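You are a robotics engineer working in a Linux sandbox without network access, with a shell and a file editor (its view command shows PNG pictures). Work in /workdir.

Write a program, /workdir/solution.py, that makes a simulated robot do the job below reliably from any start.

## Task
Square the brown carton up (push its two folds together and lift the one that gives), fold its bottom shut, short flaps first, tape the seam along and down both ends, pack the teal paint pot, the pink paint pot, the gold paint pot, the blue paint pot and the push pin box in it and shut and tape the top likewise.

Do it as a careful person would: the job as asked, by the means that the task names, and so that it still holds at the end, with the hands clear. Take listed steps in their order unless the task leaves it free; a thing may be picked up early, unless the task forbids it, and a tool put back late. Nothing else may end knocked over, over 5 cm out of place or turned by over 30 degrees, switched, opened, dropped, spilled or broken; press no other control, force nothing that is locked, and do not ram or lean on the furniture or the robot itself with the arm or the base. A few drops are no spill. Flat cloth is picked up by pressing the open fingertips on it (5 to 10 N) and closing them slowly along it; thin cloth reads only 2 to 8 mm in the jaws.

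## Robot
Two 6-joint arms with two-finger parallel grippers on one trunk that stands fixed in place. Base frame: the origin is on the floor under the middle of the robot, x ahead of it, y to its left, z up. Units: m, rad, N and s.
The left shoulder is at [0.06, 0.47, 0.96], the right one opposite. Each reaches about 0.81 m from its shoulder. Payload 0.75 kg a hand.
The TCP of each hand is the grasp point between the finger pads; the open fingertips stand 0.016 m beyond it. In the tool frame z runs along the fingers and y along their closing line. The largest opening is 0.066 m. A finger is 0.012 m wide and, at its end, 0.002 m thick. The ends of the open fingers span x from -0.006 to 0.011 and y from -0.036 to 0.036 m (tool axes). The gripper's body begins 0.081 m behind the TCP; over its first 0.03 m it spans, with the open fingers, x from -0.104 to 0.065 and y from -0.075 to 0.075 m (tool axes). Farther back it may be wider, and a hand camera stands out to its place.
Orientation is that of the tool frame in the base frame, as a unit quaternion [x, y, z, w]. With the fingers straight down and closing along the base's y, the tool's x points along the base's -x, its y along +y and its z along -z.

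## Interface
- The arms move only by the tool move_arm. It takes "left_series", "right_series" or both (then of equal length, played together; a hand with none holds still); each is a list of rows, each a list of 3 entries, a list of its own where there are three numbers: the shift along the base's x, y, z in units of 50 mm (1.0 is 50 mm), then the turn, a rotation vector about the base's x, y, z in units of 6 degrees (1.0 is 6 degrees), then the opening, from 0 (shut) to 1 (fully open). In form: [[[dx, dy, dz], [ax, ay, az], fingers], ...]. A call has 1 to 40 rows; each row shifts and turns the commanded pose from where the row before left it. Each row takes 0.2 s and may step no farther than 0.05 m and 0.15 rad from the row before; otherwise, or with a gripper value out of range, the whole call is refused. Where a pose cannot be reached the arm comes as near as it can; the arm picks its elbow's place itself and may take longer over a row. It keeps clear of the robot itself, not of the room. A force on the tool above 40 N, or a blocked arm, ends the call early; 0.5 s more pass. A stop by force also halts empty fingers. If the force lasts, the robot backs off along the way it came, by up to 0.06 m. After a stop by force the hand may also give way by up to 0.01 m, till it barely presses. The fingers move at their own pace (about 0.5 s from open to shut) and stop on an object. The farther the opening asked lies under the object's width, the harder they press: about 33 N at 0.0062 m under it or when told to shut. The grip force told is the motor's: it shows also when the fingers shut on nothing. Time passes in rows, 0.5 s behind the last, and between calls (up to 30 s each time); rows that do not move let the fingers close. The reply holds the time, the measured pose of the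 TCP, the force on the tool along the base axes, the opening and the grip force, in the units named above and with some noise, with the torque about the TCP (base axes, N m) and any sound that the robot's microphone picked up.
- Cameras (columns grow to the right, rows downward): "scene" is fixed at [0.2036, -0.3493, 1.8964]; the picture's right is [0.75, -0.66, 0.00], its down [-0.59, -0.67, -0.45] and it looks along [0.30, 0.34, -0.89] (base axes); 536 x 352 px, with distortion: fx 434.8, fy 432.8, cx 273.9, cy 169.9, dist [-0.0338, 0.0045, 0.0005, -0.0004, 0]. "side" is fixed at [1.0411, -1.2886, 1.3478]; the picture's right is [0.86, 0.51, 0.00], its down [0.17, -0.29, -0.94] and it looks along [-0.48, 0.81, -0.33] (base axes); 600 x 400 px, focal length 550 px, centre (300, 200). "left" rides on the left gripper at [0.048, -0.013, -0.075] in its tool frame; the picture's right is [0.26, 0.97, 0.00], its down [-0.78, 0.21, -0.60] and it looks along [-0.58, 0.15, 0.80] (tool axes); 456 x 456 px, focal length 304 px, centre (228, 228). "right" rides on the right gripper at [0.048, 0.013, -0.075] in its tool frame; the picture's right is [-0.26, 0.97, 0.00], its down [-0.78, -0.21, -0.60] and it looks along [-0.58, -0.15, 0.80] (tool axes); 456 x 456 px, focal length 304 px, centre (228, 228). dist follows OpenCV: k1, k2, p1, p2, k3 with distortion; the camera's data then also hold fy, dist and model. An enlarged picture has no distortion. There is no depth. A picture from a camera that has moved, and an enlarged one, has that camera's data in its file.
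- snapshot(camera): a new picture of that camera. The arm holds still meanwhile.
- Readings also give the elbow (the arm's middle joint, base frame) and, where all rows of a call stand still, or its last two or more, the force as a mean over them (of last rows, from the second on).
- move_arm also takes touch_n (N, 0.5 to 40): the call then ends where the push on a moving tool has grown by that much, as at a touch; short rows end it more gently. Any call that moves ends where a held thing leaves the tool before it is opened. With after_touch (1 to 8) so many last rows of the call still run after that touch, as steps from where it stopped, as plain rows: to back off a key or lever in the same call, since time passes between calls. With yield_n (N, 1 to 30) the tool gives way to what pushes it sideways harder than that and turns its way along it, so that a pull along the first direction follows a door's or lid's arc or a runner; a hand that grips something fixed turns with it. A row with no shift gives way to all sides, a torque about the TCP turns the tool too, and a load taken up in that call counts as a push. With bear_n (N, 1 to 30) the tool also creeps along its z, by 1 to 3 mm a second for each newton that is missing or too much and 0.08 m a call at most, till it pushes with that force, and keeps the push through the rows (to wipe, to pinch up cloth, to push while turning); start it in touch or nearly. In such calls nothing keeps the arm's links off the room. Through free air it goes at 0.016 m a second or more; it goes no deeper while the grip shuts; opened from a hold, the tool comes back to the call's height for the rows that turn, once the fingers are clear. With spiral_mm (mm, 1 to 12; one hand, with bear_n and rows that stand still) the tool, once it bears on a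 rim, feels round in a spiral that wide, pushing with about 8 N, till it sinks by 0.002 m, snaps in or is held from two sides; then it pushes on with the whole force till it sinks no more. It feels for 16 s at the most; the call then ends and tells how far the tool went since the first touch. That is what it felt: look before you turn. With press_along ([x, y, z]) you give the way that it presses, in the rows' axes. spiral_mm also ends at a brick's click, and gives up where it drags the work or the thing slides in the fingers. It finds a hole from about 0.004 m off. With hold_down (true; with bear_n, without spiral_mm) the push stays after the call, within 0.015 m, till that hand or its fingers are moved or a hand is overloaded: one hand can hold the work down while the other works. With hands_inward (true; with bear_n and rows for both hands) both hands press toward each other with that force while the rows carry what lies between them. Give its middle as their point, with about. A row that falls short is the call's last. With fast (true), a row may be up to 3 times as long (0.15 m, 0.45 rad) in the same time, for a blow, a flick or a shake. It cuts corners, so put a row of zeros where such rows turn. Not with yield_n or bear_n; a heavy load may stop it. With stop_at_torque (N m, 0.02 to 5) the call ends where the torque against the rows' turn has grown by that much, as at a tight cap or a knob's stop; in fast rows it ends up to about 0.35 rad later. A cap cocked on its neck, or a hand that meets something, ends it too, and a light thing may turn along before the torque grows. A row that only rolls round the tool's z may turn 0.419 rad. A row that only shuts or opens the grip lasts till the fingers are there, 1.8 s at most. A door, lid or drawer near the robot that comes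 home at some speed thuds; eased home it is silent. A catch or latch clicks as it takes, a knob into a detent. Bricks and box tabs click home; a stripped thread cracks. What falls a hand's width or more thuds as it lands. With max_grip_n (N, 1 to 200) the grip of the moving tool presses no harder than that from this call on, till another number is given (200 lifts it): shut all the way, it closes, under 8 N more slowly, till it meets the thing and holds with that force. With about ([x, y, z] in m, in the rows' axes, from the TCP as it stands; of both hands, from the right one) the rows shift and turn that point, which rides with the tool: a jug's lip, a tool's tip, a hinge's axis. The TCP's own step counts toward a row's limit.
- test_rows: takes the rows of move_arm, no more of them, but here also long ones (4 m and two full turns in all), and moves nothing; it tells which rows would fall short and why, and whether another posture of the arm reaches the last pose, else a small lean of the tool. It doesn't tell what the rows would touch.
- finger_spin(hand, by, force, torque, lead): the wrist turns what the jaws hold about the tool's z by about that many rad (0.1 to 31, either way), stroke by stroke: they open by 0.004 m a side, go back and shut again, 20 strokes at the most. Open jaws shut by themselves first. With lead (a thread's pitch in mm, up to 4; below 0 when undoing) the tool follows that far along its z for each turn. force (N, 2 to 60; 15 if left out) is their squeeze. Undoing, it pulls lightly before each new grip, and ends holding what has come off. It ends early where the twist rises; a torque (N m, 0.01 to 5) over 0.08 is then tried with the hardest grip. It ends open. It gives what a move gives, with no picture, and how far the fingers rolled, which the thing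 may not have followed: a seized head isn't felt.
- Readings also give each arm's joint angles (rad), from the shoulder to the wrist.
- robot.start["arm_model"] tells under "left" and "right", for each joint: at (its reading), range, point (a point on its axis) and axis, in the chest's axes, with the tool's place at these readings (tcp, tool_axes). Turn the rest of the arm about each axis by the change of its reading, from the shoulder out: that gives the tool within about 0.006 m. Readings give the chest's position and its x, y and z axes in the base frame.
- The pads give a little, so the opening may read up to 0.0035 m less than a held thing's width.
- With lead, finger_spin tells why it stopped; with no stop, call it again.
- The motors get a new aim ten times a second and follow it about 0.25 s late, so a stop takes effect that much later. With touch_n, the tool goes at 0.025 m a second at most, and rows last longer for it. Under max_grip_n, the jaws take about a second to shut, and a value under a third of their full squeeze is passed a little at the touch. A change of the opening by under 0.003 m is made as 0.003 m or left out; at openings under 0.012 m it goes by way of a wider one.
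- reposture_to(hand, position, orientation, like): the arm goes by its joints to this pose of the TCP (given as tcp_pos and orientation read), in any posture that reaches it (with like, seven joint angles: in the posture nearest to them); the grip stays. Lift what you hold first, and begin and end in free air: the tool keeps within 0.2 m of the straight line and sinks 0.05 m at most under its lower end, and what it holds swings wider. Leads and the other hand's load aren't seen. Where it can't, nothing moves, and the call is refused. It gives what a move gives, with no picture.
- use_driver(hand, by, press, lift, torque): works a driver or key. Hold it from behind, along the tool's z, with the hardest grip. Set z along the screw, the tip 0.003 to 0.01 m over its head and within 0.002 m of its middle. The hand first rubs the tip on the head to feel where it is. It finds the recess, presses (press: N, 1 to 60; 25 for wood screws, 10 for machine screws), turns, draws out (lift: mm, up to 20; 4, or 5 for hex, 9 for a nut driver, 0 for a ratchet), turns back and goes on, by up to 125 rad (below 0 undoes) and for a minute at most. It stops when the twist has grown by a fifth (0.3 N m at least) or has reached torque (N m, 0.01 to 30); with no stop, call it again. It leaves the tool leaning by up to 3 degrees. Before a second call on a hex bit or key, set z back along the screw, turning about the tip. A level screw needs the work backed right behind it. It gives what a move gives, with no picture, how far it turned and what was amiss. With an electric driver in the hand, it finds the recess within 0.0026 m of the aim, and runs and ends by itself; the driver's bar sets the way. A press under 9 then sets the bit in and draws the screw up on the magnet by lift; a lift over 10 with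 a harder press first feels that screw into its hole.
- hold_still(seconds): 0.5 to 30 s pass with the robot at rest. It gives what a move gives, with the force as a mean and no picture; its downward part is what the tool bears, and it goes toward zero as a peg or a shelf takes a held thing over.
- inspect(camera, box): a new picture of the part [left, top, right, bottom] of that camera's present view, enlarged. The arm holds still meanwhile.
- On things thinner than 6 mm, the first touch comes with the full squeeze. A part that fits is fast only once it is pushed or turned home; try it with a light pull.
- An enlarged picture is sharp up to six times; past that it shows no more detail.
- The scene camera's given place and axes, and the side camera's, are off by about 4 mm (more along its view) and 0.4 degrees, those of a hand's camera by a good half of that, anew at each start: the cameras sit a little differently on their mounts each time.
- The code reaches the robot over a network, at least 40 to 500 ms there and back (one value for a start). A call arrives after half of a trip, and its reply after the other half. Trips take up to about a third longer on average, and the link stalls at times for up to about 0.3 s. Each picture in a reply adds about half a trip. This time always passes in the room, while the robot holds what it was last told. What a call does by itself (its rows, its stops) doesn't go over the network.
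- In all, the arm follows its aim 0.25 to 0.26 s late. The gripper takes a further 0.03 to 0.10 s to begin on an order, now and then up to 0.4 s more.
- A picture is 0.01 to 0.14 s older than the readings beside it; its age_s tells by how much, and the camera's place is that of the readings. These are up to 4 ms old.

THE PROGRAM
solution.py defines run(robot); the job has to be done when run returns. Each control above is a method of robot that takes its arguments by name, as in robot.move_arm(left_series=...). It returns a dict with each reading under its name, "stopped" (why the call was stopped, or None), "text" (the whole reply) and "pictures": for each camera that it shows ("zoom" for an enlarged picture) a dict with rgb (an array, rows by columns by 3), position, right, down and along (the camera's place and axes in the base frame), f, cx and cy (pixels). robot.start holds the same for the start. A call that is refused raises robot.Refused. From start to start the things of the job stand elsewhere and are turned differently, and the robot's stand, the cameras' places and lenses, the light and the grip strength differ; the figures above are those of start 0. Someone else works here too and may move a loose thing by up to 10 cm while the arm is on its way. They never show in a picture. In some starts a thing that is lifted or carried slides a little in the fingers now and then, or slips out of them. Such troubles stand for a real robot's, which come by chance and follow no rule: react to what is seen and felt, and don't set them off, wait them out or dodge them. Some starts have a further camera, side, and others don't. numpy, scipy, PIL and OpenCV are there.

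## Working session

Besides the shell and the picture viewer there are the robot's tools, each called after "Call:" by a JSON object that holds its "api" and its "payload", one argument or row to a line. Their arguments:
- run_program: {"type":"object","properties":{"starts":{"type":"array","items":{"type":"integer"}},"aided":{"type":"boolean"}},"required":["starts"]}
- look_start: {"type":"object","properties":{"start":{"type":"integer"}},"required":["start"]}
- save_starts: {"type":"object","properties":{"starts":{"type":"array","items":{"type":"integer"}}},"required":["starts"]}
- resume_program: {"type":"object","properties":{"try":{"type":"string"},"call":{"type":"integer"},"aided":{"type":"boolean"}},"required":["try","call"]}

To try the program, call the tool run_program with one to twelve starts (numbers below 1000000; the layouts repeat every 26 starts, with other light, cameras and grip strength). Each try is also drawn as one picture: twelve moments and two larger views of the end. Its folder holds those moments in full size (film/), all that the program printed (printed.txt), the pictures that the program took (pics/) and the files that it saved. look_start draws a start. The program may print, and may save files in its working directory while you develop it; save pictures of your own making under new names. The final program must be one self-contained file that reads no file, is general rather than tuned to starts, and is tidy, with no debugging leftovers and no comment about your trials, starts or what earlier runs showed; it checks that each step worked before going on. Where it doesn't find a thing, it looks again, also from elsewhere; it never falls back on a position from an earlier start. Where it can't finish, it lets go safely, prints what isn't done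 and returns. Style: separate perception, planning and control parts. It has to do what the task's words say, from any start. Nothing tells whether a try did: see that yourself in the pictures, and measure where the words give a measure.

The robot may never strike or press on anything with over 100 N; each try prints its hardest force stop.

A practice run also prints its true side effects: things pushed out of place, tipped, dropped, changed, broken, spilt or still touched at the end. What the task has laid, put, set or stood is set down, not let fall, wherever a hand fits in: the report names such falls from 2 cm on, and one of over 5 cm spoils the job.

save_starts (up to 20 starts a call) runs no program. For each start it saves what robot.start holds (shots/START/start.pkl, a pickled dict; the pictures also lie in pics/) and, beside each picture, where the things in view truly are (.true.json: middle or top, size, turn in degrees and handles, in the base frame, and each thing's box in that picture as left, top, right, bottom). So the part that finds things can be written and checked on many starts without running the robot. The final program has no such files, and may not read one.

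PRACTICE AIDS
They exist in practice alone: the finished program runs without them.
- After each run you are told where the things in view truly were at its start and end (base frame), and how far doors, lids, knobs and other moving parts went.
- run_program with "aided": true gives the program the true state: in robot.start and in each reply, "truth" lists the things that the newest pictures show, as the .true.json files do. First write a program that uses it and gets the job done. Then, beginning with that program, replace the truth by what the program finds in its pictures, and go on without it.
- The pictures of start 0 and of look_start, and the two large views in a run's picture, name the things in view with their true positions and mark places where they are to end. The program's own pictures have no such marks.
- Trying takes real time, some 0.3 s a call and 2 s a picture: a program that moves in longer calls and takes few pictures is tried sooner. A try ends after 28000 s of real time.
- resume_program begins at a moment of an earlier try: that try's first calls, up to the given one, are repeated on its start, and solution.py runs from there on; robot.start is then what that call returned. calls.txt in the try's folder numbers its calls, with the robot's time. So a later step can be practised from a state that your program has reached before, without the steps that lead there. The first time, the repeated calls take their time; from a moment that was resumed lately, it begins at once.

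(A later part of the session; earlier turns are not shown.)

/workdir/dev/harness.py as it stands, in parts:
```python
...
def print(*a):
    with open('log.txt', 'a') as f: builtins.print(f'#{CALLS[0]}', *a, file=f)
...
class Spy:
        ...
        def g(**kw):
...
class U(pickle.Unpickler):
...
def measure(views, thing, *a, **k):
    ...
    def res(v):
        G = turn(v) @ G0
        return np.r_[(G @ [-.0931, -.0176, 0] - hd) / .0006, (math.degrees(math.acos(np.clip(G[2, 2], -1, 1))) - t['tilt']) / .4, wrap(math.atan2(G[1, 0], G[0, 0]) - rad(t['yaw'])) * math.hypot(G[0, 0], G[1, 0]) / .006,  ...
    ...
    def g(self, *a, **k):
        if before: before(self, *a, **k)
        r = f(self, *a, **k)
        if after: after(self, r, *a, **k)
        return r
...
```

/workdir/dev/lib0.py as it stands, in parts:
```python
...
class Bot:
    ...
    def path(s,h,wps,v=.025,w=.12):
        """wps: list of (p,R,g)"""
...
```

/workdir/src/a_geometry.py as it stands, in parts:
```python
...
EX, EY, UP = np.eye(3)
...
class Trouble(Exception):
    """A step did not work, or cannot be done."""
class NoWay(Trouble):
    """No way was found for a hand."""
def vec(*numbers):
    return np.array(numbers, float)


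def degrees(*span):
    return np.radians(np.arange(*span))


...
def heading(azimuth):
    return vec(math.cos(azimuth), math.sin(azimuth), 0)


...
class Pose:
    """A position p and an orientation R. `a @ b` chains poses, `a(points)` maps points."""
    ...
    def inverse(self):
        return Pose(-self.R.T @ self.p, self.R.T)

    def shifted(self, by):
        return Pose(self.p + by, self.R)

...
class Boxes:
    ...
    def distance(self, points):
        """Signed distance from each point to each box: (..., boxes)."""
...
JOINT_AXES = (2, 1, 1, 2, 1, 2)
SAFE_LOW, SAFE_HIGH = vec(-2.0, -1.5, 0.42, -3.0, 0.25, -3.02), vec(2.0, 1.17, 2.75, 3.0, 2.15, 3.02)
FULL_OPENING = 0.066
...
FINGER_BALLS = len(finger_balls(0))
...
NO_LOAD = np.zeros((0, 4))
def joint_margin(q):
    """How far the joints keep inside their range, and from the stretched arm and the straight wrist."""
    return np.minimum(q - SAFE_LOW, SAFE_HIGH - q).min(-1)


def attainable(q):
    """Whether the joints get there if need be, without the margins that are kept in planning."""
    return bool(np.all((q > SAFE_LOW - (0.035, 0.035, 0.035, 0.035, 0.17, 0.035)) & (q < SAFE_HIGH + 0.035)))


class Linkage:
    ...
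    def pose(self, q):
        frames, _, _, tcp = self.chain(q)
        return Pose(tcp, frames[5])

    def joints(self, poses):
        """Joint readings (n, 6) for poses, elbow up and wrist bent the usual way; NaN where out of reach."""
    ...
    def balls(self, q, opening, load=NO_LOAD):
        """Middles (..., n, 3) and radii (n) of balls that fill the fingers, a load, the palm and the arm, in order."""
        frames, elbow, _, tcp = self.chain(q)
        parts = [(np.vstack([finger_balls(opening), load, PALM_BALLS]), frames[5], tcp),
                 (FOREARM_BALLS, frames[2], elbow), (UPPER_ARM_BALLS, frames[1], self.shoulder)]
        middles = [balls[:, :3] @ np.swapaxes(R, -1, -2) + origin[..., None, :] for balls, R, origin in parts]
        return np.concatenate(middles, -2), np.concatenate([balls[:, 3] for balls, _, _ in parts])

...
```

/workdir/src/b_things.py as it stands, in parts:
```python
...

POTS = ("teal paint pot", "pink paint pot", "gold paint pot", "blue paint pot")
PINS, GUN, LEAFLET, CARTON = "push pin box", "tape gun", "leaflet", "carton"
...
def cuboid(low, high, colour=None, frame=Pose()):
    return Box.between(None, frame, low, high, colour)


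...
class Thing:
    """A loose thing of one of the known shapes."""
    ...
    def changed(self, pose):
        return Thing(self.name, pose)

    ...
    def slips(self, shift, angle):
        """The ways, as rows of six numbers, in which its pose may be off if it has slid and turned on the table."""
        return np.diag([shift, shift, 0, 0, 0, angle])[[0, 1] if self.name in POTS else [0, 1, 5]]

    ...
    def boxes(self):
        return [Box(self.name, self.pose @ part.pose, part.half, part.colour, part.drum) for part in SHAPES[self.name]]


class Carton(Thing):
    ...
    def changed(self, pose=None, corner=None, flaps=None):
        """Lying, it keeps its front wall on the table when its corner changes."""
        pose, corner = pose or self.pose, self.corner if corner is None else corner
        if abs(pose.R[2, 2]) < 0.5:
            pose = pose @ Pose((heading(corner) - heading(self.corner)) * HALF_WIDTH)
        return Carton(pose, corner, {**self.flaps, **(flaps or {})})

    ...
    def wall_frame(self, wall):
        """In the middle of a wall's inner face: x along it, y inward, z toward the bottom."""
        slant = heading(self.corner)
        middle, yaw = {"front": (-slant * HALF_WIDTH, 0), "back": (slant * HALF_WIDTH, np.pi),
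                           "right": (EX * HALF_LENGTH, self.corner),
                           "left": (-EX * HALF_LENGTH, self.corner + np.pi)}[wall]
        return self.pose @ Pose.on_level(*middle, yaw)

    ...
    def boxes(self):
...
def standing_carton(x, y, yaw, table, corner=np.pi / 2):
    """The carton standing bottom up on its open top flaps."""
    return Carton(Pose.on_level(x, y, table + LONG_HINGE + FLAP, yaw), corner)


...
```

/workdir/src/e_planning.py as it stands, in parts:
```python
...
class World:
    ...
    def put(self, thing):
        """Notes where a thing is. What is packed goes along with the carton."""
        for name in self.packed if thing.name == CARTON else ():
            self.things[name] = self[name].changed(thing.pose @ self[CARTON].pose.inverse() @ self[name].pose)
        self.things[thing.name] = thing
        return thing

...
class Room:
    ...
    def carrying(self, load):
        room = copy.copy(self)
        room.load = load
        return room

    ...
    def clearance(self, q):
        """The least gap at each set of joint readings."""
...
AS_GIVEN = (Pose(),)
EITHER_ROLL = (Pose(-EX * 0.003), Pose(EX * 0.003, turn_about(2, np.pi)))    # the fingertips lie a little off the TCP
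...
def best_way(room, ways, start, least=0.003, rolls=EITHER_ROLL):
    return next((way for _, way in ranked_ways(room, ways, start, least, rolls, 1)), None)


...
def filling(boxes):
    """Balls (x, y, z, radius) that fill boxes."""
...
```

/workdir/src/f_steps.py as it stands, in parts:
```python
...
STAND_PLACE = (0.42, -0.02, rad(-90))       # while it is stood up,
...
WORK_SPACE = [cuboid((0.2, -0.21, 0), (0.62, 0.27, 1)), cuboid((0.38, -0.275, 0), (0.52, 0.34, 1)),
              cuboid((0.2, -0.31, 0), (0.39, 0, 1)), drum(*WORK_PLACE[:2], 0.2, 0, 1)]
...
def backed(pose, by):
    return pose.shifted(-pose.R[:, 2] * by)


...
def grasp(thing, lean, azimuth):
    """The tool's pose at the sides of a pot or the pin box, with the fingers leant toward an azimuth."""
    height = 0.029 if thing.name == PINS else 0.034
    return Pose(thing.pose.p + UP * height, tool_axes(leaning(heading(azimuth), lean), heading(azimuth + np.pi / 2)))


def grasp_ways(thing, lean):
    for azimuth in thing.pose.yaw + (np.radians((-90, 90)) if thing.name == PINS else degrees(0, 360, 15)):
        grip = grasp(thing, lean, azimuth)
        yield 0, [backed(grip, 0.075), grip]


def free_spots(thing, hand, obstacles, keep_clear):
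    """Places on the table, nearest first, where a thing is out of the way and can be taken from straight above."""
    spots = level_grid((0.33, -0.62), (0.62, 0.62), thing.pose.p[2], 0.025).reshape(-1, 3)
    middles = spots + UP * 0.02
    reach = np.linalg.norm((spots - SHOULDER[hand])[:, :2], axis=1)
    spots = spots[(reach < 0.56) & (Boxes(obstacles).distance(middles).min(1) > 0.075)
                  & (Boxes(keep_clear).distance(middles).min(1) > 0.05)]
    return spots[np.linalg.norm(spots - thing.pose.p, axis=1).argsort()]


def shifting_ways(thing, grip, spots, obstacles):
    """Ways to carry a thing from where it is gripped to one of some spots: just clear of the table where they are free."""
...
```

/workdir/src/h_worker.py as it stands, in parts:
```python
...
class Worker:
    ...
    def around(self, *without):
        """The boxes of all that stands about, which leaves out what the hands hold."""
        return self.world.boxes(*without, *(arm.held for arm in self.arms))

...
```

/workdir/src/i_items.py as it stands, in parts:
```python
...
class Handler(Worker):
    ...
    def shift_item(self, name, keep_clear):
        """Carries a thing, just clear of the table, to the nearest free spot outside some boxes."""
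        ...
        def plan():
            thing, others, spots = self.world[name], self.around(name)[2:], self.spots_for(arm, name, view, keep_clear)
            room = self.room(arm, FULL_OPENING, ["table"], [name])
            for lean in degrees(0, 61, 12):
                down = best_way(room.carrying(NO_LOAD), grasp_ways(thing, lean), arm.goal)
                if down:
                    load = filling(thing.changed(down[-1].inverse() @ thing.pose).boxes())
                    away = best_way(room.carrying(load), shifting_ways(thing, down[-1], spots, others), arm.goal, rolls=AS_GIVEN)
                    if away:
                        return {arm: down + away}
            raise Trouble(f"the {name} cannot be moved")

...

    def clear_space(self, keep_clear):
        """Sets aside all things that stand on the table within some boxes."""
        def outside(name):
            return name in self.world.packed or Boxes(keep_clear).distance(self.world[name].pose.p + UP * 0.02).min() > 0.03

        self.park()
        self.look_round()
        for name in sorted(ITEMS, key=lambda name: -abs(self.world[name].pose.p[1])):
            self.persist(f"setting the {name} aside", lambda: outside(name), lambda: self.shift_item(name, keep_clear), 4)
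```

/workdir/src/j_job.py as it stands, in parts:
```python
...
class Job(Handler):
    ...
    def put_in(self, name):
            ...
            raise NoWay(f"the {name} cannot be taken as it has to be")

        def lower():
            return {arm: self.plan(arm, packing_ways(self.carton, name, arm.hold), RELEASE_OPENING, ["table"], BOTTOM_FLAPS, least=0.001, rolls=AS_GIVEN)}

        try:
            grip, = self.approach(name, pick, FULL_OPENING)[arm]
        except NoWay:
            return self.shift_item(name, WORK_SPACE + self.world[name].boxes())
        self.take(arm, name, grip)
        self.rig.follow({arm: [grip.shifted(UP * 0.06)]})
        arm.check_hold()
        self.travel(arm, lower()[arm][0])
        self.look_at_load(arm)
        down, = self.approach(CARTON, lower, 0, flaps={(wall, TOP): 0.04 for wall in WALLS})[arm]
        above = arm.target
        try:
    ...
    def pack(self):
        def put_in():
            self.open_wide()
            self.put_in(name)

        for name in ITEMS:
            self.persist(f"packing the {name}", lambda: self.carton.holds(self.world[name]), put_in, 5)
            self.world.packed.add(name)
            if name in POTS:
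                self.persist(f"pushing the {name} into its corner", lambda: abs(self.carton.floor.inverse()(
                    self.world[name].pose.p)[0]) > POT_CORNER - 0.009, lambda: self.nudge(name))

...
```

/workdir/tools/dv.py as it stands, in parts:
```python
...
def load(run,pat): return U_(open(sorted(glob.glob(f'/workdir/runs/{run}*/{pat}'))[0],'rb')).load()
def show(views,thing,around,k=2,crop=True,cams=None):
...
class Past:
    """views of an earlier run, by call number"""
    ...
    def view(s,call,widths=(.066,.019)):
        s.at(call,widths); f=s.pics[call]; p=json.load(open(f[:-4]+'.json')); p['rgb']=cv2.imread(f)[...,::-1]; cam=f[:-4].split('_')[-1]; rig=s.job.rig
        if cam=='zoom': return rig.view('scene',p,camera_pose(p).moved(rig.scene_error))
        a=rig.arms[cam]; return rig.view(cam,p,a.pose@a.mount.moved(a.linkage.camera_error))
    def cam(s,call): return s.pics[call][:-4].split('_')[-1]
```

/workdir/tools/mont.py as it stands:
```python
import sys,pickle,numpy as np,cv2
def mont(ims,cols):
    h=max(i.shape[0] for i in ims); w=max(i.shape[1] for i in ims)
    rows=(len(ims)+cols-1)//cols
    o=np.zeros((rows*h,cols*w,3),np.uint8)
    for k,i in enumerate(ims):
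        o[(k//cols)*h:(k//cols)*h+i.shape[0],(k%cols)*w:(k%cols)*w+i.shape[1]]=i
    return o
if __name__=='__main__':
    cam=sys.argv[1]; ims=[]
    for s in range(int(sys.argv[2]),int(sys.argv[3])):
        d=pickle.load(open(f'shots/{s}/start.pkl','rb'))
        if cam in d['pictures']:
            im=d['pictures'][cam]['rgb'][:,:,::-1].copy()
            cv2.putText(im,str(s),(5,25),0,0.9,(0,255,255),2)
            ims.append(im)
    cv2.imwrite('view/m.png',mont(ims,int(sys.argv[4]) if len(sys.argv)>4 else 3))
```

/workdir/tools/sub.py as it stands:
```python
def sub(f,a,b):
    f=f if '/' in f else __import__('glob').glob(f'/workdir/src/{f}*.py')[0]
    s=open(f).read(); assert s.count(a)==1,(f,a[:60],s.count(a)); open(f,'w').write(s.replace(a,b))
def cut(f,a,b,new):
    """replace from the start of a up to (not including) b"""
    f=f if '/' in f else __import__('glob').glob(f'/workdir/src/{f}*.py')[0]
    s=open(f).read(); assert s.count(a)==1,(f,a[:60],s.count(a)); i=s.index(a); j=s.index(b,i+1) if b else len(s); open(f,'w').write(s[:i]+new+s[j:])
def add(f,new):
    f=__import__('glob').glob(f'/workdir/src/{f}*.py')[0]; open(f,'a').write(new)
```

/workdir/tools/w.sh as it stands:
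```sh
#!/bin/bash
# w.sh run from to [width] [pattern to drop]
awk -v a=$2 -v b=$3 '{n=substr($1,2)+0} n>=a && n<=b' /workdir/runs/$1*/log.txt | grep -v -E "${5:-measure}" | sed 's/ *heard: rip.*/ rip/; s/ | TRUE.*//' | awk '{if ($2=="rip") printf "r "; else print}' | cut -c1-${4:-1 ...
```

```bash
cd /workdir; sed -n 1,199p src/e_planning.py
```

```text
# ======================================================================================
# Planning: where an arm may go
# ======================================================================================

def between(start, end, step=0.02, step_angle=0.1):
    """Poses on the straight way from one pose (left out) to another."""
    gap = start.gap_to(end)
    count = max(1, math.ceil(max(np.linalg.norm(gap[:3]) / step, np.linalg.norm(gap[3:]) / step_angle) - 1e-6))
    return [start.moved(gap * (i + 1) / count) for i in range(count)]


def through(poses, step=0.02, step_angle=0.1):
    """Poses on the straight ways through a row of poses."""
    return [poses[0]] + [p for a, b in zip(poses, poses[1:]) for p in between(a, b, step, step_angle)]


def ball_gap(one, other):
    """The least distance between two sets of balls (middles, radii); the middles may have leading axes."""
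    squares = ((one[0] ** 2).sum(-1)[..., :, None] + (other[0] ** 2).sum(-1)[..., None, :]
               - 2 * one[0] @ np.swapaxes(other[0], -1, -2))
    return (np.sqrt(np.maximum(squares, 0)) - one[1][:, None] - other[1]).min((-1, -2))


class World:
    """What is known of the table and the things on it."""

    def __init__(self):
        self.table, self.things, self.packed = USUAL_TABLE, {}, set()

    def __getitem__(self, name):
        return self.things[name]

    def put(self, thing):
        """Notes where a thing is. What is packed goes along with the carton."""
        for name in self.packed if thing.name == CARTON else ():
            self.things[name] = self[name].changed(thing.pose @ self[CARTON].pose.inverse() @ self[name].pose)
        self.things[thing.name] = thing
        return thing

    def boxes(self, *without):
        table = Box.between("table", Pose(), (0.1, -1, self.table - 0.2), (1.2, 1, self.table))
        return [DECK, table] + [box for name, thing in self.things.items() if name not in without
                                for box in thing.boxes() if box.name not in without]


class Room:
    """What one arm, with its opening and its load, has to keep clear of.

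    The fingers and the load may meet the boxes whose names are in `touching`.
    """

    def __init__(self, linkage, opening, boxes, other_arm=None, load=NO_LOAD, touching=()):
        self.linkage, self.opening, self.load, self.other_arm = linkage, opening, load, other_arm
        self.boxes = Boxes(boxes)
        self.touched = np.array([box.name in touching for box in self.boxes.list], bool)

    def carrying(self, load):
        room = copy.copy(self)
        room.load = load
        return room

    def balls(self, q):
        return self.linkage.balls(q, self.opening, self.load)

    def clearance(self, q):
        """The least gap at each set of joint readings."""
        middles, radii = self.balls(q)
        gaps = self.boxes.distance(middles) - radii[:, None]
        gaps[..., :FINGER_BALLS + len(self.load), self.touched] = np.inf
        least = gaps.min((-1, -2))
        hand, upper = FINGER_BALLS + len(self.load) + len(PALM_BALLS), len(UPPER_ARM_BALLS)
        least = np.minimum(least, ball_gap((middles[..., :hand, :], radii[:hand]), (middles[..., -upper:, :], radii[-upper:])))
        if self.other_arm is not None:
            least = np.minimum(least, ball_gap((middles, radii), self.other_arm) - 0.005)
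        return least


class Route:
    """A search for a clear way between two sets of joint angles."""

    WEIGHT = vec(1.0, 1.0, 0.8, 0.45, 0.45, 0.3)

    def __init__(self, room, start, goal, margin=0.035):
        self.room, self.start, self.goal, self.margin = room, start, goal, margin
        self.ends = [(q, float(room.clearance(q)) - 0.002) for q in (start, goal)]
        self.random = np.random.default_rng(0)

    @staticmethod
    def span(a, b):
        return np.linalg.norm((a - b) * Route.WEIGHT, axis=-1)

    def is_clear(self, a, b):
        """Near the two ends less than the full margin will do, as they may lie close to things."""
        q = np.linspace(a, b, int(self.span(a, b) / 0.035) + 2)
        needed = np.minimum.reduce([np.full(len(q), self.margin)] + [gap + 0.06 * self.span(q, end) for end, gap in self.ends])
        return all(np.all(self.room.clearance(q[k::3]) >= needed[k::3]) for k in range(min(3, len(q))))

    def find(self):
        if self.is_clear(self.start, self.goal):
            return [self.start, self.goal]
        trees = [[(self.start, None)], [(self.goal, None)]]
        low = np.maximum(np.minimum(self.start, self.goal) - 0.7, SAFE_LOW)
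        high = np.minimum(np.maximum(self.start, self.goal) + 0.7, SAFE_HIGH)
        for attempt in range(1500):
            growing, waiting = trees[attempt % 2], trees[1 - attempt % 2]
            if not self.grow(growing, self.random.uniform(low, high), self.random.uniform(0.08, 0.5)):
                continue
            if self.grow(waiting, growing[-1][0], np.inf):
                return self.shortened(self.branch(trees[0])[::-1] + self.branch(trees[1])[1:])
        raise Trouble("no clear way for the arm")

    def grow(self, tree, toward, longest):
        spans = self.span(np.array([q for q, _ in tree]), toward)
        near = int(spans.argmin())
        q = tree[near][0] + (toward - tree[near][0]) * min(1, longest / max(spans[near], 1e-9))
        clear = self.is_clear(tree[near][0], q)
        if clear:
            tree.append((q, near))
        return clear

    @staticmethod
    def branch(tree):
        out, at = [], len(tree) - 1
        while at is not None:
            out.append(tree[at][0])
            at = tree[at][1]
        return out

    def shortened(self, way):
        for _ in range(2):
            way = [way[0]] + [q for a, b in zip(way, way[1:]) for q in np.linspace(a, b, 4)[1:]]
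            short, at = [way[0]], 0
            while at < len(way) - 1:
                at = next((k for k in range(len(way) - 1, at + 1, -1) if self.is_clear(way[at], way[k])), at + 1)
                short.append(way[at])
            way = short[::-1]
        return way


AS_GIVEN = (Pose(),)
EITHER_ROLL = (Pose(-EX * 0.003), Pose(EX * 0.003, turn_about(2, np.pi)))    # the fingertips lie a little off the TCP


def ranked_ways(room, ways, start, least, rolls, count):
    """Of some ways (cost, poses), those that the arm can follow with most room at least cost: (score, poses), best first.

    Each is tried with each roll of the tool; one that begins near the joint readings `start` is preferred.
    """
    ranked = []
    for (cost, poses), roll in itertools.product(sorted(ways, key=lambda way: way[0]), rolls):
        bar = ranked[-1][0] if len(ranked) == count else -np.inf
        if 2 - cost <= bar:
            break
        way = [pose @ roll for pose in poses]
        q = room.linkage.track(way)
        if q is not None:
            q = room.linkage.track(through(way, 0.025, 0.2))
        if q is None:
            continue
        score = min(joint_margin(q).min() / 0.25, 1) - cost - (0 if start is None else 0.15 * min(Route.span(start, q[0]), 1))
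        gap = -np.inf
        if score + min(room.clearance(q[-1:])[0] / 0.02, 1) > bar:
            gap = room.clearance(q).min()
        if gap >= least:
            ranked = sorted(ranked + [(score + min(gap / 0.02, 1), way)], key=lambda entry: -entry[0])[:count]
    return ranked


def best_way(room, ways, start, least=0.003, rolls=EITHER_ROLL):
    return next((way for _, way in ranked_ways(room, ways, start, least, rolls, 1)), None)


def best_pair(rooms, ways, starts, least=0.003, rolls=EITHER_ROLL):
    """Like best_way, for two arms that follow their ways together and have to keep apart."""
    options = [[(score, way, room.balls(room.linkage.joints(way))) for score, way in ranked_ways(room, own, start, least, rolls, 64)]
               for room, own, start in zip(rooms, ways, starts)]
    best, top = None, -np.inf
    for one, other in itertools.product(*options):
        gap = ball_gap(one[2], other[2]).min() if one[0] + other[0] + 1 > top else -np.inf
        if gap > 0.012 and one[0] + other[0] + min(gap / 0.03, 1) > top:
            best, top = (one[1], other[1]), one[0] + other[0] + min(gap / 0.03, 1)
    return best


def filling(boxes):
    """Balls (x, y, z, radius) that fill boxes."""
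    balls = []
    for box in boxes:
        radius = np.clip(box.half.min(), 0.008, 0.014)
        inset = np.maximum(box.half - radius, 0)
        points = np.array(list(itertools.product(*(np.linspace(-h, h, math.ceil(h / radius * 0.9) + 1) for h in inset))))
        if box.drum:
            points[:, :2] /= np.maximum(np.linalg.norm(points[:, :2], axis=1, keepdims=True) / inset[0], 1)
        balls += [(*point, radius) for point in box.pose(points)]
    return np.array(balls)
```

```bash
cd /workdir; cat > /tmp/a.py <<'E'
import sys; sys.path.insert(0,'tools')
from dv import *
job,T=load('152_start105','cp_over_*'); arm=job.left; name='pink paint pot'
print({n:(t.pose.p.round(3),round(math.degrees(t.pose.yaw))) for n,t in job.world.things.items()})
job.world.put(Thing(name,Pose((.787,.3645,job.world.table)))); thing=job.world[name]
room=job.room(arm,FULL_OPENING,['table'],[name])
for lean in degrees(36,85,6):
    out=[]
    for c,way in grasp_ways(thing,lean):
        for roll in EITHER_ROLL:
            q=arm.linkage.joints([p@roll for p in way]); m=joint_margin(q).min()
            if m>-.1:
                mid,rad_=room.balls(q); g=room.boxes.distance(mid)-rad_[:,None]; g[...,:FINGER_BALLS,room.touched]=np.inf
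                out.append(f'az{math.degrees(math.atan2(way[1].R[1,2],way[1].R[0,2])):.0f} m{m:.2f} c{room.clearance(q).min()*1e3:.0f} {room.boxes.list[np.unravel_index(g.argmin(),g.shape)[-1]].name[:3]}')
    print(round(math.degrees(lean)),out)
E
python3 /tmp/a.py
```

```text
{'leaflet': (array([0.724, 0.041, 0.742]), -2), 'carton': (array([ 0.399, -0.001,  0.791]), 179), 'teal paint pot': (array([0.607, 0.354, 0.742]), 0), 'pink paint pot': (array([0.721, 0.366, 0.742]), 0), 'gold paint pot': (array([ 0.567, -0.275,  0.742]), 0), 'blue paint pot': (array([ 0.673, -0.272,  0.742]), 0), 'push pin box': (array([0.486, 0.374, 0.742]), -81), 'tape gun': (array([ 0.583, -0.412,  0.771]), 21)}
36 []
42 []
48 ['az0 m-0.07 c39 tab', 'az0 m-0.06 c-17 tea', 'az-15 m-0.07 c39 tab', 'az-15 m-0.05 c3 tea']
54 ['az0 m-0.08 c29 tab', 'az0 m-0.08 c-29 tea', 'az-30 m-0.10 c1 tab']
60 ['az0 m-0.09 c17 tea', 'az0 m-0.09 c-26 tea', 'az15 m-0.10 c19 tab', 'az15 m-0.09 c-14 tea', 'az-30 m-0.08 c19 tab', 'az-30 m-0.08 c-14 tab']
66 ['az0 m-0.04 c-1 tea', 'az0 m-0.03 c-29 tab', 'az15 m-0.10 c3 tea', 'az15 m-0.10 c-29 tab', 'az-30 m-0.08 c8 tab', 'az-30 m-0.09 c-29 tab', 'az-15 m-0.06 c8 tab', 'az-15 m-0.05 c-29 tab']
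72 ['az0 m-0.04 c-18 tea', 'az0 m-0.05 c-43 tab', 'az-15 m-0.03 c-2 tab', 'az-15 m-0.04 c-43 tab']
78 ['az0 m-0.07 c-23 tea', 'az0 m-0.08 c-57 tab', 'az-15 m-0.07 c-12 tab', 'az-15 m-0.08 c-57 tab']
84 []
```

```bash
cd /workdir; cat >> /tmp/a.py <<'E'
st=pickle.load(open(glob.glob('shots/*/start.pkl')[0],'rb'))
m=st['arm_model']['left']
print([j['range'] for j in (m['joints'] if 'joints' in m else m)] if not isinstance(m,dict) or 'joints' in m else m)
for lean in degrees(36,85,6):
    g=grasp(thing,lean,rad(-8)); 
    q=arm.linkage.joints([g,g@Pose((0,0,-.01)),g@Pose((0,0,-.075))]); print(round(math.degrees(lean)),q[0],q[1][[1,2,4]],q[2][[1,2,4]])
E
python3 /tmp/a.py | tail -10; grep -h -E "middle" /dev/null; python3 - <<'E'
import pickle
D=pickle.load(open('/workdir/view/worlds.pkl','rb'))
for s,d in D.items(): print(s,[(n[:4],round(v[0],3),round(v[1],3)) for n,v in d.items() if 'pot' in n and v[0]>.69])
E
```

```text
{'at': [0.69918, 0.11519, 0.0, 1.65318, -0.00052, 1.39365, 0.69639], 'range': [[-3.05433, 3.05433], [-1.81514, 1.22173], [0.0, 0.0], [0.03491, 3.10669], [-3.05433, 3.05433], [-1.8326, 2.19911], [-3.05433, 3.05433]], 'point': [[0.06, 0.47, -0.048], [0.06, 0.47, 0.0], [0.06, 0.47, 0.0], [0.1317, 0.4097, 0.2912], [0.2817, 0.2835, 0.2519], [0.3568, 0.2204, 0.2323], [0.3552, 0.2218, 0.1276]], 'axis': [[0.0, 0.0, -1.0], [0.6437, 0.7653, 0.0], [0.0, 0.0, 0.0], [0.6437, 0.7653, 0.0], [-0.7504, 0.6311, 0.1963], [0.6437, 0.7653, 0.0004], [0.0154, -0.0135, 0.9998]], 'slides': [False, False, False, False, False, False, False], 'tcp': [0.3538, 0.2231, 0.0326], 'tool_axes': [[-0.9999, 0.0021, 0.0146], [0.0023, 0.9999, 0.0135], [-0.0146, 0.0135, -0.9998]]}
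36 [-0.137    nan    nan    nan    nan    nan] [nan nan nan] [0.987 0.848 0.675]
42 [-0.137  1.321  0.427 -0.037  0.657 -0.007] [1.233 0.58  0.591] [0.914 1.056 0.434]
48 [-0.138  1.222  0.681 -0.032  0.397 -0.012] [1.162 0.781 0.357] [0.876 1.208 0.216]
54 [-0.138  1.183  0.82  -0.017  0.192 -0.028] [1.131 0.907 0.156] [0.864 1.322 0.011]
60 [-0.138  1.172  0.91   0.387  0.01  -0.432] [1.124 0.993 0.02 ] [0.872 1.405 0.18 ]
66 [-0.138  1.179  0.967  3.057  0.152 -3.102] [1.134 1.048 0.19 ] [0.9   1.461 0.368]
72 [-0.138  1.201  0.996  3.076  0.309 -3.12 ] [1.16  1.076 0.348] [0.943 1.49  0.545]
78 [-0.138  1.237  0.999  3.082  0.453 -3.126] [1.198 1.08  0.494] [1.001 1.494 0.711]
84 [-0.138  1.285  0.977  3.085  0.583 -3.129] [1.249 1.058 0.628] [1.071 1.472 0.864]
0 [('gold', 0.695, -0.201), ('blue', 0.707, -0.291)]
1 [('pink', 0.718, 0.363)]
2 [('teal', 0.704, 0.212)]
3 []
4 [('blue', 0.743, -0.344)]
5 [('blue', 0.7, -0.296)]
6 [('blue', 0.732, -0.319)]
7 []
8 [('gold', 0.692, -0.212)]
9 []
10 []
11 [('pink', 0.696, 0.321)]
12 [('gold', 0.694, -0.236)]
13 []
20 []
```

```bash
cd /workdir; PYTHONPATH=tools python3 - <<'E'
from sub import *
cut('f','def grasp_ways(thing, lean):','def free_spots','''def grasp_ways(thing, lean, short=0.0):
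    """Ways to a grasp. At the end of its reach, the hand may take a thing so far short of its middle."""
    for azimuth in thing.pose.yaw + (np.radians((-90, 90)) if thing.name == PINS else degrees(0, 360, 15)):
        grip = grasp(thing, lean, azimuth).shifted((UP * 0.25 - heading(azimuth)) * short)
        yield 0, [backed(grip, 0.075 - 2 * short).shifted(UP * 3 * short), grip]


''')
sub('i','''            for lean in degrees(0, 61, 12):
                down = best_way(room.carrying(NO_LOAD), grasp_ways(thing, lean), arm.goal)
''','''            for short, lean in itertools.product((0, 0.006, 0.012), np.radians((0, 12, 24, 36, 44, 48, 52))):
                down = best_way(room.carrying(NO_LOAD), grasp_ways(thing, lean, short), arm.goal)
''')
E
cat > /tmp/a.py <<'E'
import sys; sys.path.insert(0,'tools')
from dv import *
job,T=load('152_start105','cp_over_*')
del job.world.things['teal paint pot']
for arm,name,y in ((job.left,'pink paint pot',.3645),(job.left,'pink paint pot',.28),(job.right,'blue paint pot',-.344)):
  for r in (.69,.71,.72,.73,.735,.74,.745,.75,.755):
    x=.06+math.sqrt(r*r-(.47-abs(y))**2)
    job.world.put(Thing(name,Pose((x,y,job.world.table)))); thing=job.world[name]; t0=time.time()
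    room=job.room(arm,FULL_OPENING,['table'],[name]); others=job.around(name)[2:]
    spots=free_spots(thing,arm.hand,others,WORK_SPACE+thing.boxes()); res=[]
    for short, lean in itertools.product((0, 0.006, 0.012), np.radians((0, 12, 24, 36, 44, 48, 52))):
        down=best_way(room.carrying(NO_LOAD),grasp_ways(thing,lean,short),arm.goal)
        if down:
            load_=filling(thing.changed(down[-1].inverse()@thing.pose).boxes())
            away=best_way(room.carrying(load_),shifting_ways(thing,down[-1],spots,others),arm.goal,rolls=AS_GIVEN)
            res.append((short,round(math.degrees(lean)),away and away[2].p.round(2).tolist()))
            if away: break
    print(arm.hand,y,r,round(x,3),res,round(time.time()-t0,1))
E
python3 /tmp/a.py
```

```text
left 0.3645 0.69 0.742 [(0, 36, [0.6, 0.36, 0.77])] 0.1
left 0.3645 0.71 0.762 [(0, 44, [0.6, 0.35, 0.77])] 0.1
left 0.3645 0.72 0.772 [(0, 44, [0.6, 0.41, 0.77])] 0.1
left 0.3645 0.73 0.782 [(0.006, 48, [0.6, 0.41, 0.78])] 0.2
left 0.3645 0.735 0.787 [(0.012, 48, [0.6, 0.44, 0.78])] 0.2
left 0.3645 0.74 0.792 [] 0.1
left 0.3645 0.745 0.797 [] 0.1
left 0.3645 0.75 0.803 [] 0.1
left 0.3645 0.755 0.808 [] 0.1
left 0.28 0.69 0.723 [(0, 36, [0.6, 0.41, 0.77])] 0.2
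left 0.28 0.71 0.744 [(0, 44, [0.6, 0.41, 0.77])] 0.4
left 0.28 0.72 0.754 [(0.006, 44, [0.6, 0.38, 0.77])] 0.5
left 0.28 0.73 0.765 [] 0.1
left 0.28 0.735 0.77 [] 0.1
left 0.28 0.74 0.775 [] 0.1
left 0.28 0.745 0.78 [] 0.1
left 0.28 0.75 0.786 [] 0.1
left 0.28 0.755 0.791 [] 0.1
right -0.344 0.69 0.738 [] 0.3
right -0.344 0.71 0.759 [] 0.2
right -0.344 0.72 0.769 [] 0.2
right -0.344 0.73 0.779 [] 0.1
right -0.344 0.735 0.784 [] 0.1
right -0.344 0.74 0.789 [] 0.1
right -0.344 0.745 0.794 [] 0.1
right -0.344 0.75 0.799 [] 0.1
right -0.344 0.755 0.804 [] 0.1
```

```bash
cd /workdir; PYTHONPATH=tools python3 - <<'E'
from sub import *
sub('a','vec(2.0, 1.17, 2.75','vec(2.0, 1.19, 2.75')
sub('a','''    return bool(np.all((q > SAFE_LOW - (0.035, 0.035, 0.035, 0.035, 0.17, 0.035)) & (q < SAFE_HIGH + 0.035)))''','''    return bool(np.all((q > SAFE_LOW - (0.035, 0.035, 0.035, 0.035, 0.17, 0.035)) & (q < SAFE_HIGH + 0.03)))''')
sub('i','(0, 0.006, 0.012)','(0, 0.005, 0.009)')
sub('i','''            raise Trouble(f"the {name} cannot be moved")''','''            raise NoWay(f"the {name} cannot be moved")''')
sub('i','''    def clear_space(self, keep_clear):''','''    def bring_nearer(self, name):
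        """Shifts a thing that is hard to get at or, failing that, those that stand before it."""
        try:
            self.shift_item(name, WORK_SPACE + self.world[name].boxes())
        except NoWay:
            self.clear_space(WORK_SPACE + [cuboid((-0.25, -0.06, 0), (-0.07, 0.06, 0.1), frame=Pose(self.world[name].pose.p))])

    def clear_space(self, keep_clear):''')
sub('j','return self.shift_item(name, WORK_SPACE + self.world[name].boxes())','return self.bring_nearer(name)')
sub('j','put_in, 5)','put_in, 6)')
E
sed -i 's/(0, 0.006, 0.012)/(0, 0.005, 0.009)/' /tmp/a.py; python3 /tmp/a.py | head -16; tools/w.sh 152_start116 95 187 230 "drive|XX" | head -70
```

```text
left 0.3645 0.69 0.742 [(0, 36, [0.6, 0.36, 0.77])] 0.1
left 0.3645 0.71 0.762 [(0, 44, [0.6, 0.35, 0.77])] 0.1
left 0.3645 0.72 0.772 [(0, 44, [0.6, 0.41, 0.77])] 0.1
left 0.3645 0.73 0.782 [(0.005, 48, [0.6, 0.41, 0.78])] 0.2
left 0.3645 0.735 0.787 [(0.009, 48, [0.6, 0.41, 0.78])] 0.2
left 0.3645 0.74 0.792 [] 0.1
left 0.3645 0.745 0.797 [] 0.1
left 0.3645 0.75 0.803 [] 0.1
left 0.3645 0.755 0.808 [] 0.1
left 0.28 0.69 0.723 [(0, 36, [0.6, 0.36, 0.77])] 0.2
left 0.28 0.71 0.744 [(0, 44, [0.6, 0.41, 0.77])] 0.3
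left 0.28 0.72 0.754 [(0.005, 48, [0.6, 0.36, 0.77])] 0.4
left 0.28 0.73 0.765 [] 0.1
left 0.28 0.735 0.77 [] 0.1
left 0.28 0.74 0.775 [] 0.1
left 0.28 0.745 0.78 [] 0.1
#97      span 7.4 TRUE lW=2 rW=2 [0.452, 0.093, 0.742] 0
#103      span 1.8 TRUE lW=7 rW=7 [0.453, 0.101, 0.742] 0
#104      span 2.7 TRUE lW=15 rW=15 [0.454, 0.1, 0.742] 0
#105      span 3.5 TRUE lW=27 rW=27 [0.452, 0.099, 0.742] 0
#106      span 5.5 TRUE lW=39 rW=39 [0.452, 0.099, 0.742] 0
#107      span 6.3 TRUE lW=54 rW=54 [0.452, 0.1, 0.743] 0
#108      span 6.9 TRUE lW=69 rW=69 [0.452, 0.102, 0.744] 1
#109      span 7.5 TRUE lW=86 rW=86 [0.453, 0.104, 0.745] 2
#115    measure share 0.93 of 248 EST corner 26.4  front 454.6 103.2 744.7 yaw -97.6
#115    measure share 0.21 of 221 EST corner 2.2  front 450.7 106.0 744.7 yaw -97.8
#115 > stand_up 
#119    measure share 0.93 of 274 EST corner 26.4  front 455.0 103.3 744.7 yaw -97.7
#131    measure share 0.40 of 251 EST corner 38.2 lT=2 front 369.0 34.5 865.3 yaw -90.0
#131    measure share 0.01 of 138 EST corner 25.6  front 456.0 102.8 744.7 yaw -98.1
#131    measure share 0.41 of 252 EST corner 33.0 lT=-2 lB=1 front 368.3 36.9 865.3 yaw -90.0
#131    measure share 0.06 of 153 EST corner 25.1  front 343.7 220.5 744.7 yaw -80.5
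#133    measure share 0.43 of 161 EST corner 37.3  front 371.4 38.1 865.3 yaw -91.8
#133    measure share 0.00 of 75 EST corner 26.1  front 455.0 103.2 744.7 yaw -97.7
#133    measure share 0.49 of 121 EST corner 34.5  front 369.6 29.3 865.3 yaw -90.1
#133    measure share 0.05 of 75 EST corner 27.6  front 437.7 59.7 744.7 yaw -110.8
#133 trouble with standing the carton up: the carton is not as it should be
#133 > back_off 
#140 > take_stock 
#147 stock EST corner 35.2 bB=-2 fB=-2 lB=26 rB=-2 front 372.7 39.2 865.3 yaw -91.6
#147 > steer   
#152    measure share 0.71 of 293 EST corner 33.5 bB=-7 lB=27 front 367.7 37.9 865.3 yaw -90.4
#163    measure share 0.07 of 445 EST corner 88.1 bT=1 bB=-7 lB=17 front 339.3 -54.3 865.3 yaw -56.7
#163    measure share 0.57 of 288 EST corner 87.3 bT=1 bB=-9 fB=3 lB=15 front 336.5 -78.4 865.3 yaw -28.3
#166    measure share 0.06 of 230 EST corner 90.1 bB=-7 lB=16 front 342.5 -59.9 865.3 yaw -57.6
#166    measure share 0.39 of 198 EST corner 89.9 bB=-7 lB=16 rB=-2 front 339.0 -80.5 865.3 yaw -29.0
#166 trouble with bending the carton square: the carton is not as it should be
#166 > back_off 
#173 > take_stock 
#180 FAILED squaring the carton up Traceback (most recent call last):
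#180 > back_off 
#187 end, cpu 31.7 TRUE 
```

```bash
cd /workdir; grep -E "^#(115|119|131|133|147|152|163|166|173|180) " runs/152_start116/log.txt | grep -o "TRUE.*" | cut -c1-120 | uniq; python3 - <<'E'
import sys; sys.path.insert(0,'tools')
from dv import *
P=Past('152_start116'); print([(c,P.cam(c)) for c in P.pics if c>112])
ims=[cv2.resize(cv2.imread(P.pics[c]),None,fx=.75,fy=.75) for c in P.pics if c in (130,131,132,133,142,146,150,152,163)]
cv2.imwrite('view/m.png',mont(ims,3)) if False else mont(ims,3,'view/m.png') if False else None
import inspect; print(inspect.signature(mont))
E
cat tools/z.py
```

```text
TRUE lW=26 rW=26 front ([0.456, 0.098, 0.742], -98.0, 0)
TRUE lW=26 rW=26
TRUE lW=26 rW=26 front ([0.456, 0.098, 0.742], -98.0, 0)
TRUE bB=-7 bT=1 lT=-1 lW=34 front ([0.366, 0.033, 0.864], -90.0, 90)
TRUE  front ([0.366, 0.033, 0.864], -90.0, 90)
TRUE 
TRUE  front ([0.366, 0.033, 0.864], -90.0, 90)
TRUE 
TRUE bB=-7 lT=-1 lW=34 rW=34 front ([0.366, 0.033, 0.864], -90.0, 90)
TRUE bB=-10 fB=-1 lB=-1 lT=-1 lW=77 rB=-1 rW=77 front ([0.329, -0.077, 0.864], -29.0, 90)
TRUE  front ([0.329, -0.077, 0.864], -29.0, 90)
TRUE 
[(113, 'left'), (114, 'right'), (115, 'zoom'), (118, 'right'), (119, 'zoom'), (130, 'right'), (131, 'zoom'), (133, 'zoom'), (141, 'zoom'), (142, 'zoom'), (144, 'left'), (146, 'zoom'), (147, 'zoom'), (150, 'left'), (151, 'right'), (152, 'zoom'), (161, 'left'), (162, 'right'), (163, 'zoom'), (166, 'zoom'), (174, 'zoom'), (175, 'zoom'), (177, 'left'), (179, 'zoom'), (180, 'zoom')]
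(ims, cols)
import sys; sys.path.insert(0,'tools')
from mont import mont
import cv2,glob
# usage: z.py run pattern cols [scale] [from] [to]
run=sorted(glob.glob(f'runs/{sys.argv[1]}*'))[-1]
f=sorted(glob.glob(run+'/'+sys.argv[2]))
sc=float(sys.argv[4]) if len(sys.argv)>4 else 1
if len(sys.argv)>6: f=f[int(sys.argv[5]):int(sys.argv[6])]
elif len(sys.argv)>5: f=f[int(sys.argv[5]):]
print([x.split('/')[-1] for x in f])
ims=[]
for x in f:
    im=cv2.resize(cv2.imread(x),None,fx=sc,fy=sc,interpolation=cv2.INTER_AREA)
    cv2.putText(im,x.split('/')[-1][:-4],(3,14),0,0.5,(0,255,255),1)
    ims.append(im)
import numpy as np
if not ims: ims=[np.zeros((20,20,3),"uint8")]
cv2.imwrite('view/m.png',mont(ims,int(sys.argv[3])))
```

```bash
cd /workdir; python3 - <<'E'
import sys; sys.path.insert(0,'tools')
from dv import *
P=Past('152_start116'); job=P.job
ims=[]
for call,c in ((131,None),(146,None),(179,None)):
    v=P.view(call)
    if call<160:
        c=standing_carton(*STAND_PLACE,job.world.table,rad(34)); 
    else:
        c=standing_carton(0,0,rad(-29),job.world.table,rad(77.4)); c=c.changed(c.pose.shifted(vec(.331,-.073,c.pose.p[2])-c.wall_frame('front').p))
    c,f=measure([v],c,[],c.slips(.008,.08),.02); print(f.share,f.seen,math.degrees(c.corner),c.wall_frame('front').p,v.pose.p)
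    im=show([v],c,[],2)[0]; ims.append(cv2.resize(im,None,fx=500/im.shape[0],fy=500/im.shape[0],interpolation=cv2.INTER_AREA))
cv2.imwrite('view/m.png',np.hstack(ims)); print(job.rig.gains)
E
```

```text
0.36619718309859156 132 34.14870637705211 [0.369 0.036 0.865] [ 0.387 -0.103  1.824]
0.42857142857142855 156 34.07974624568695 [0.37  0.035 0.865] [ 0.387 -0.103  1.824]
0.7792207792207793 174 77.30225481762393 [ 0.329 -0.071  0.865] [ 0.387 -0.103  1.824]
{'scene': array([0.932, 0.883, 0.854]), 'left': array([1.024, 0.992, 0.975]), 'right': array([0.94 , 0.895, 0.857])}
```

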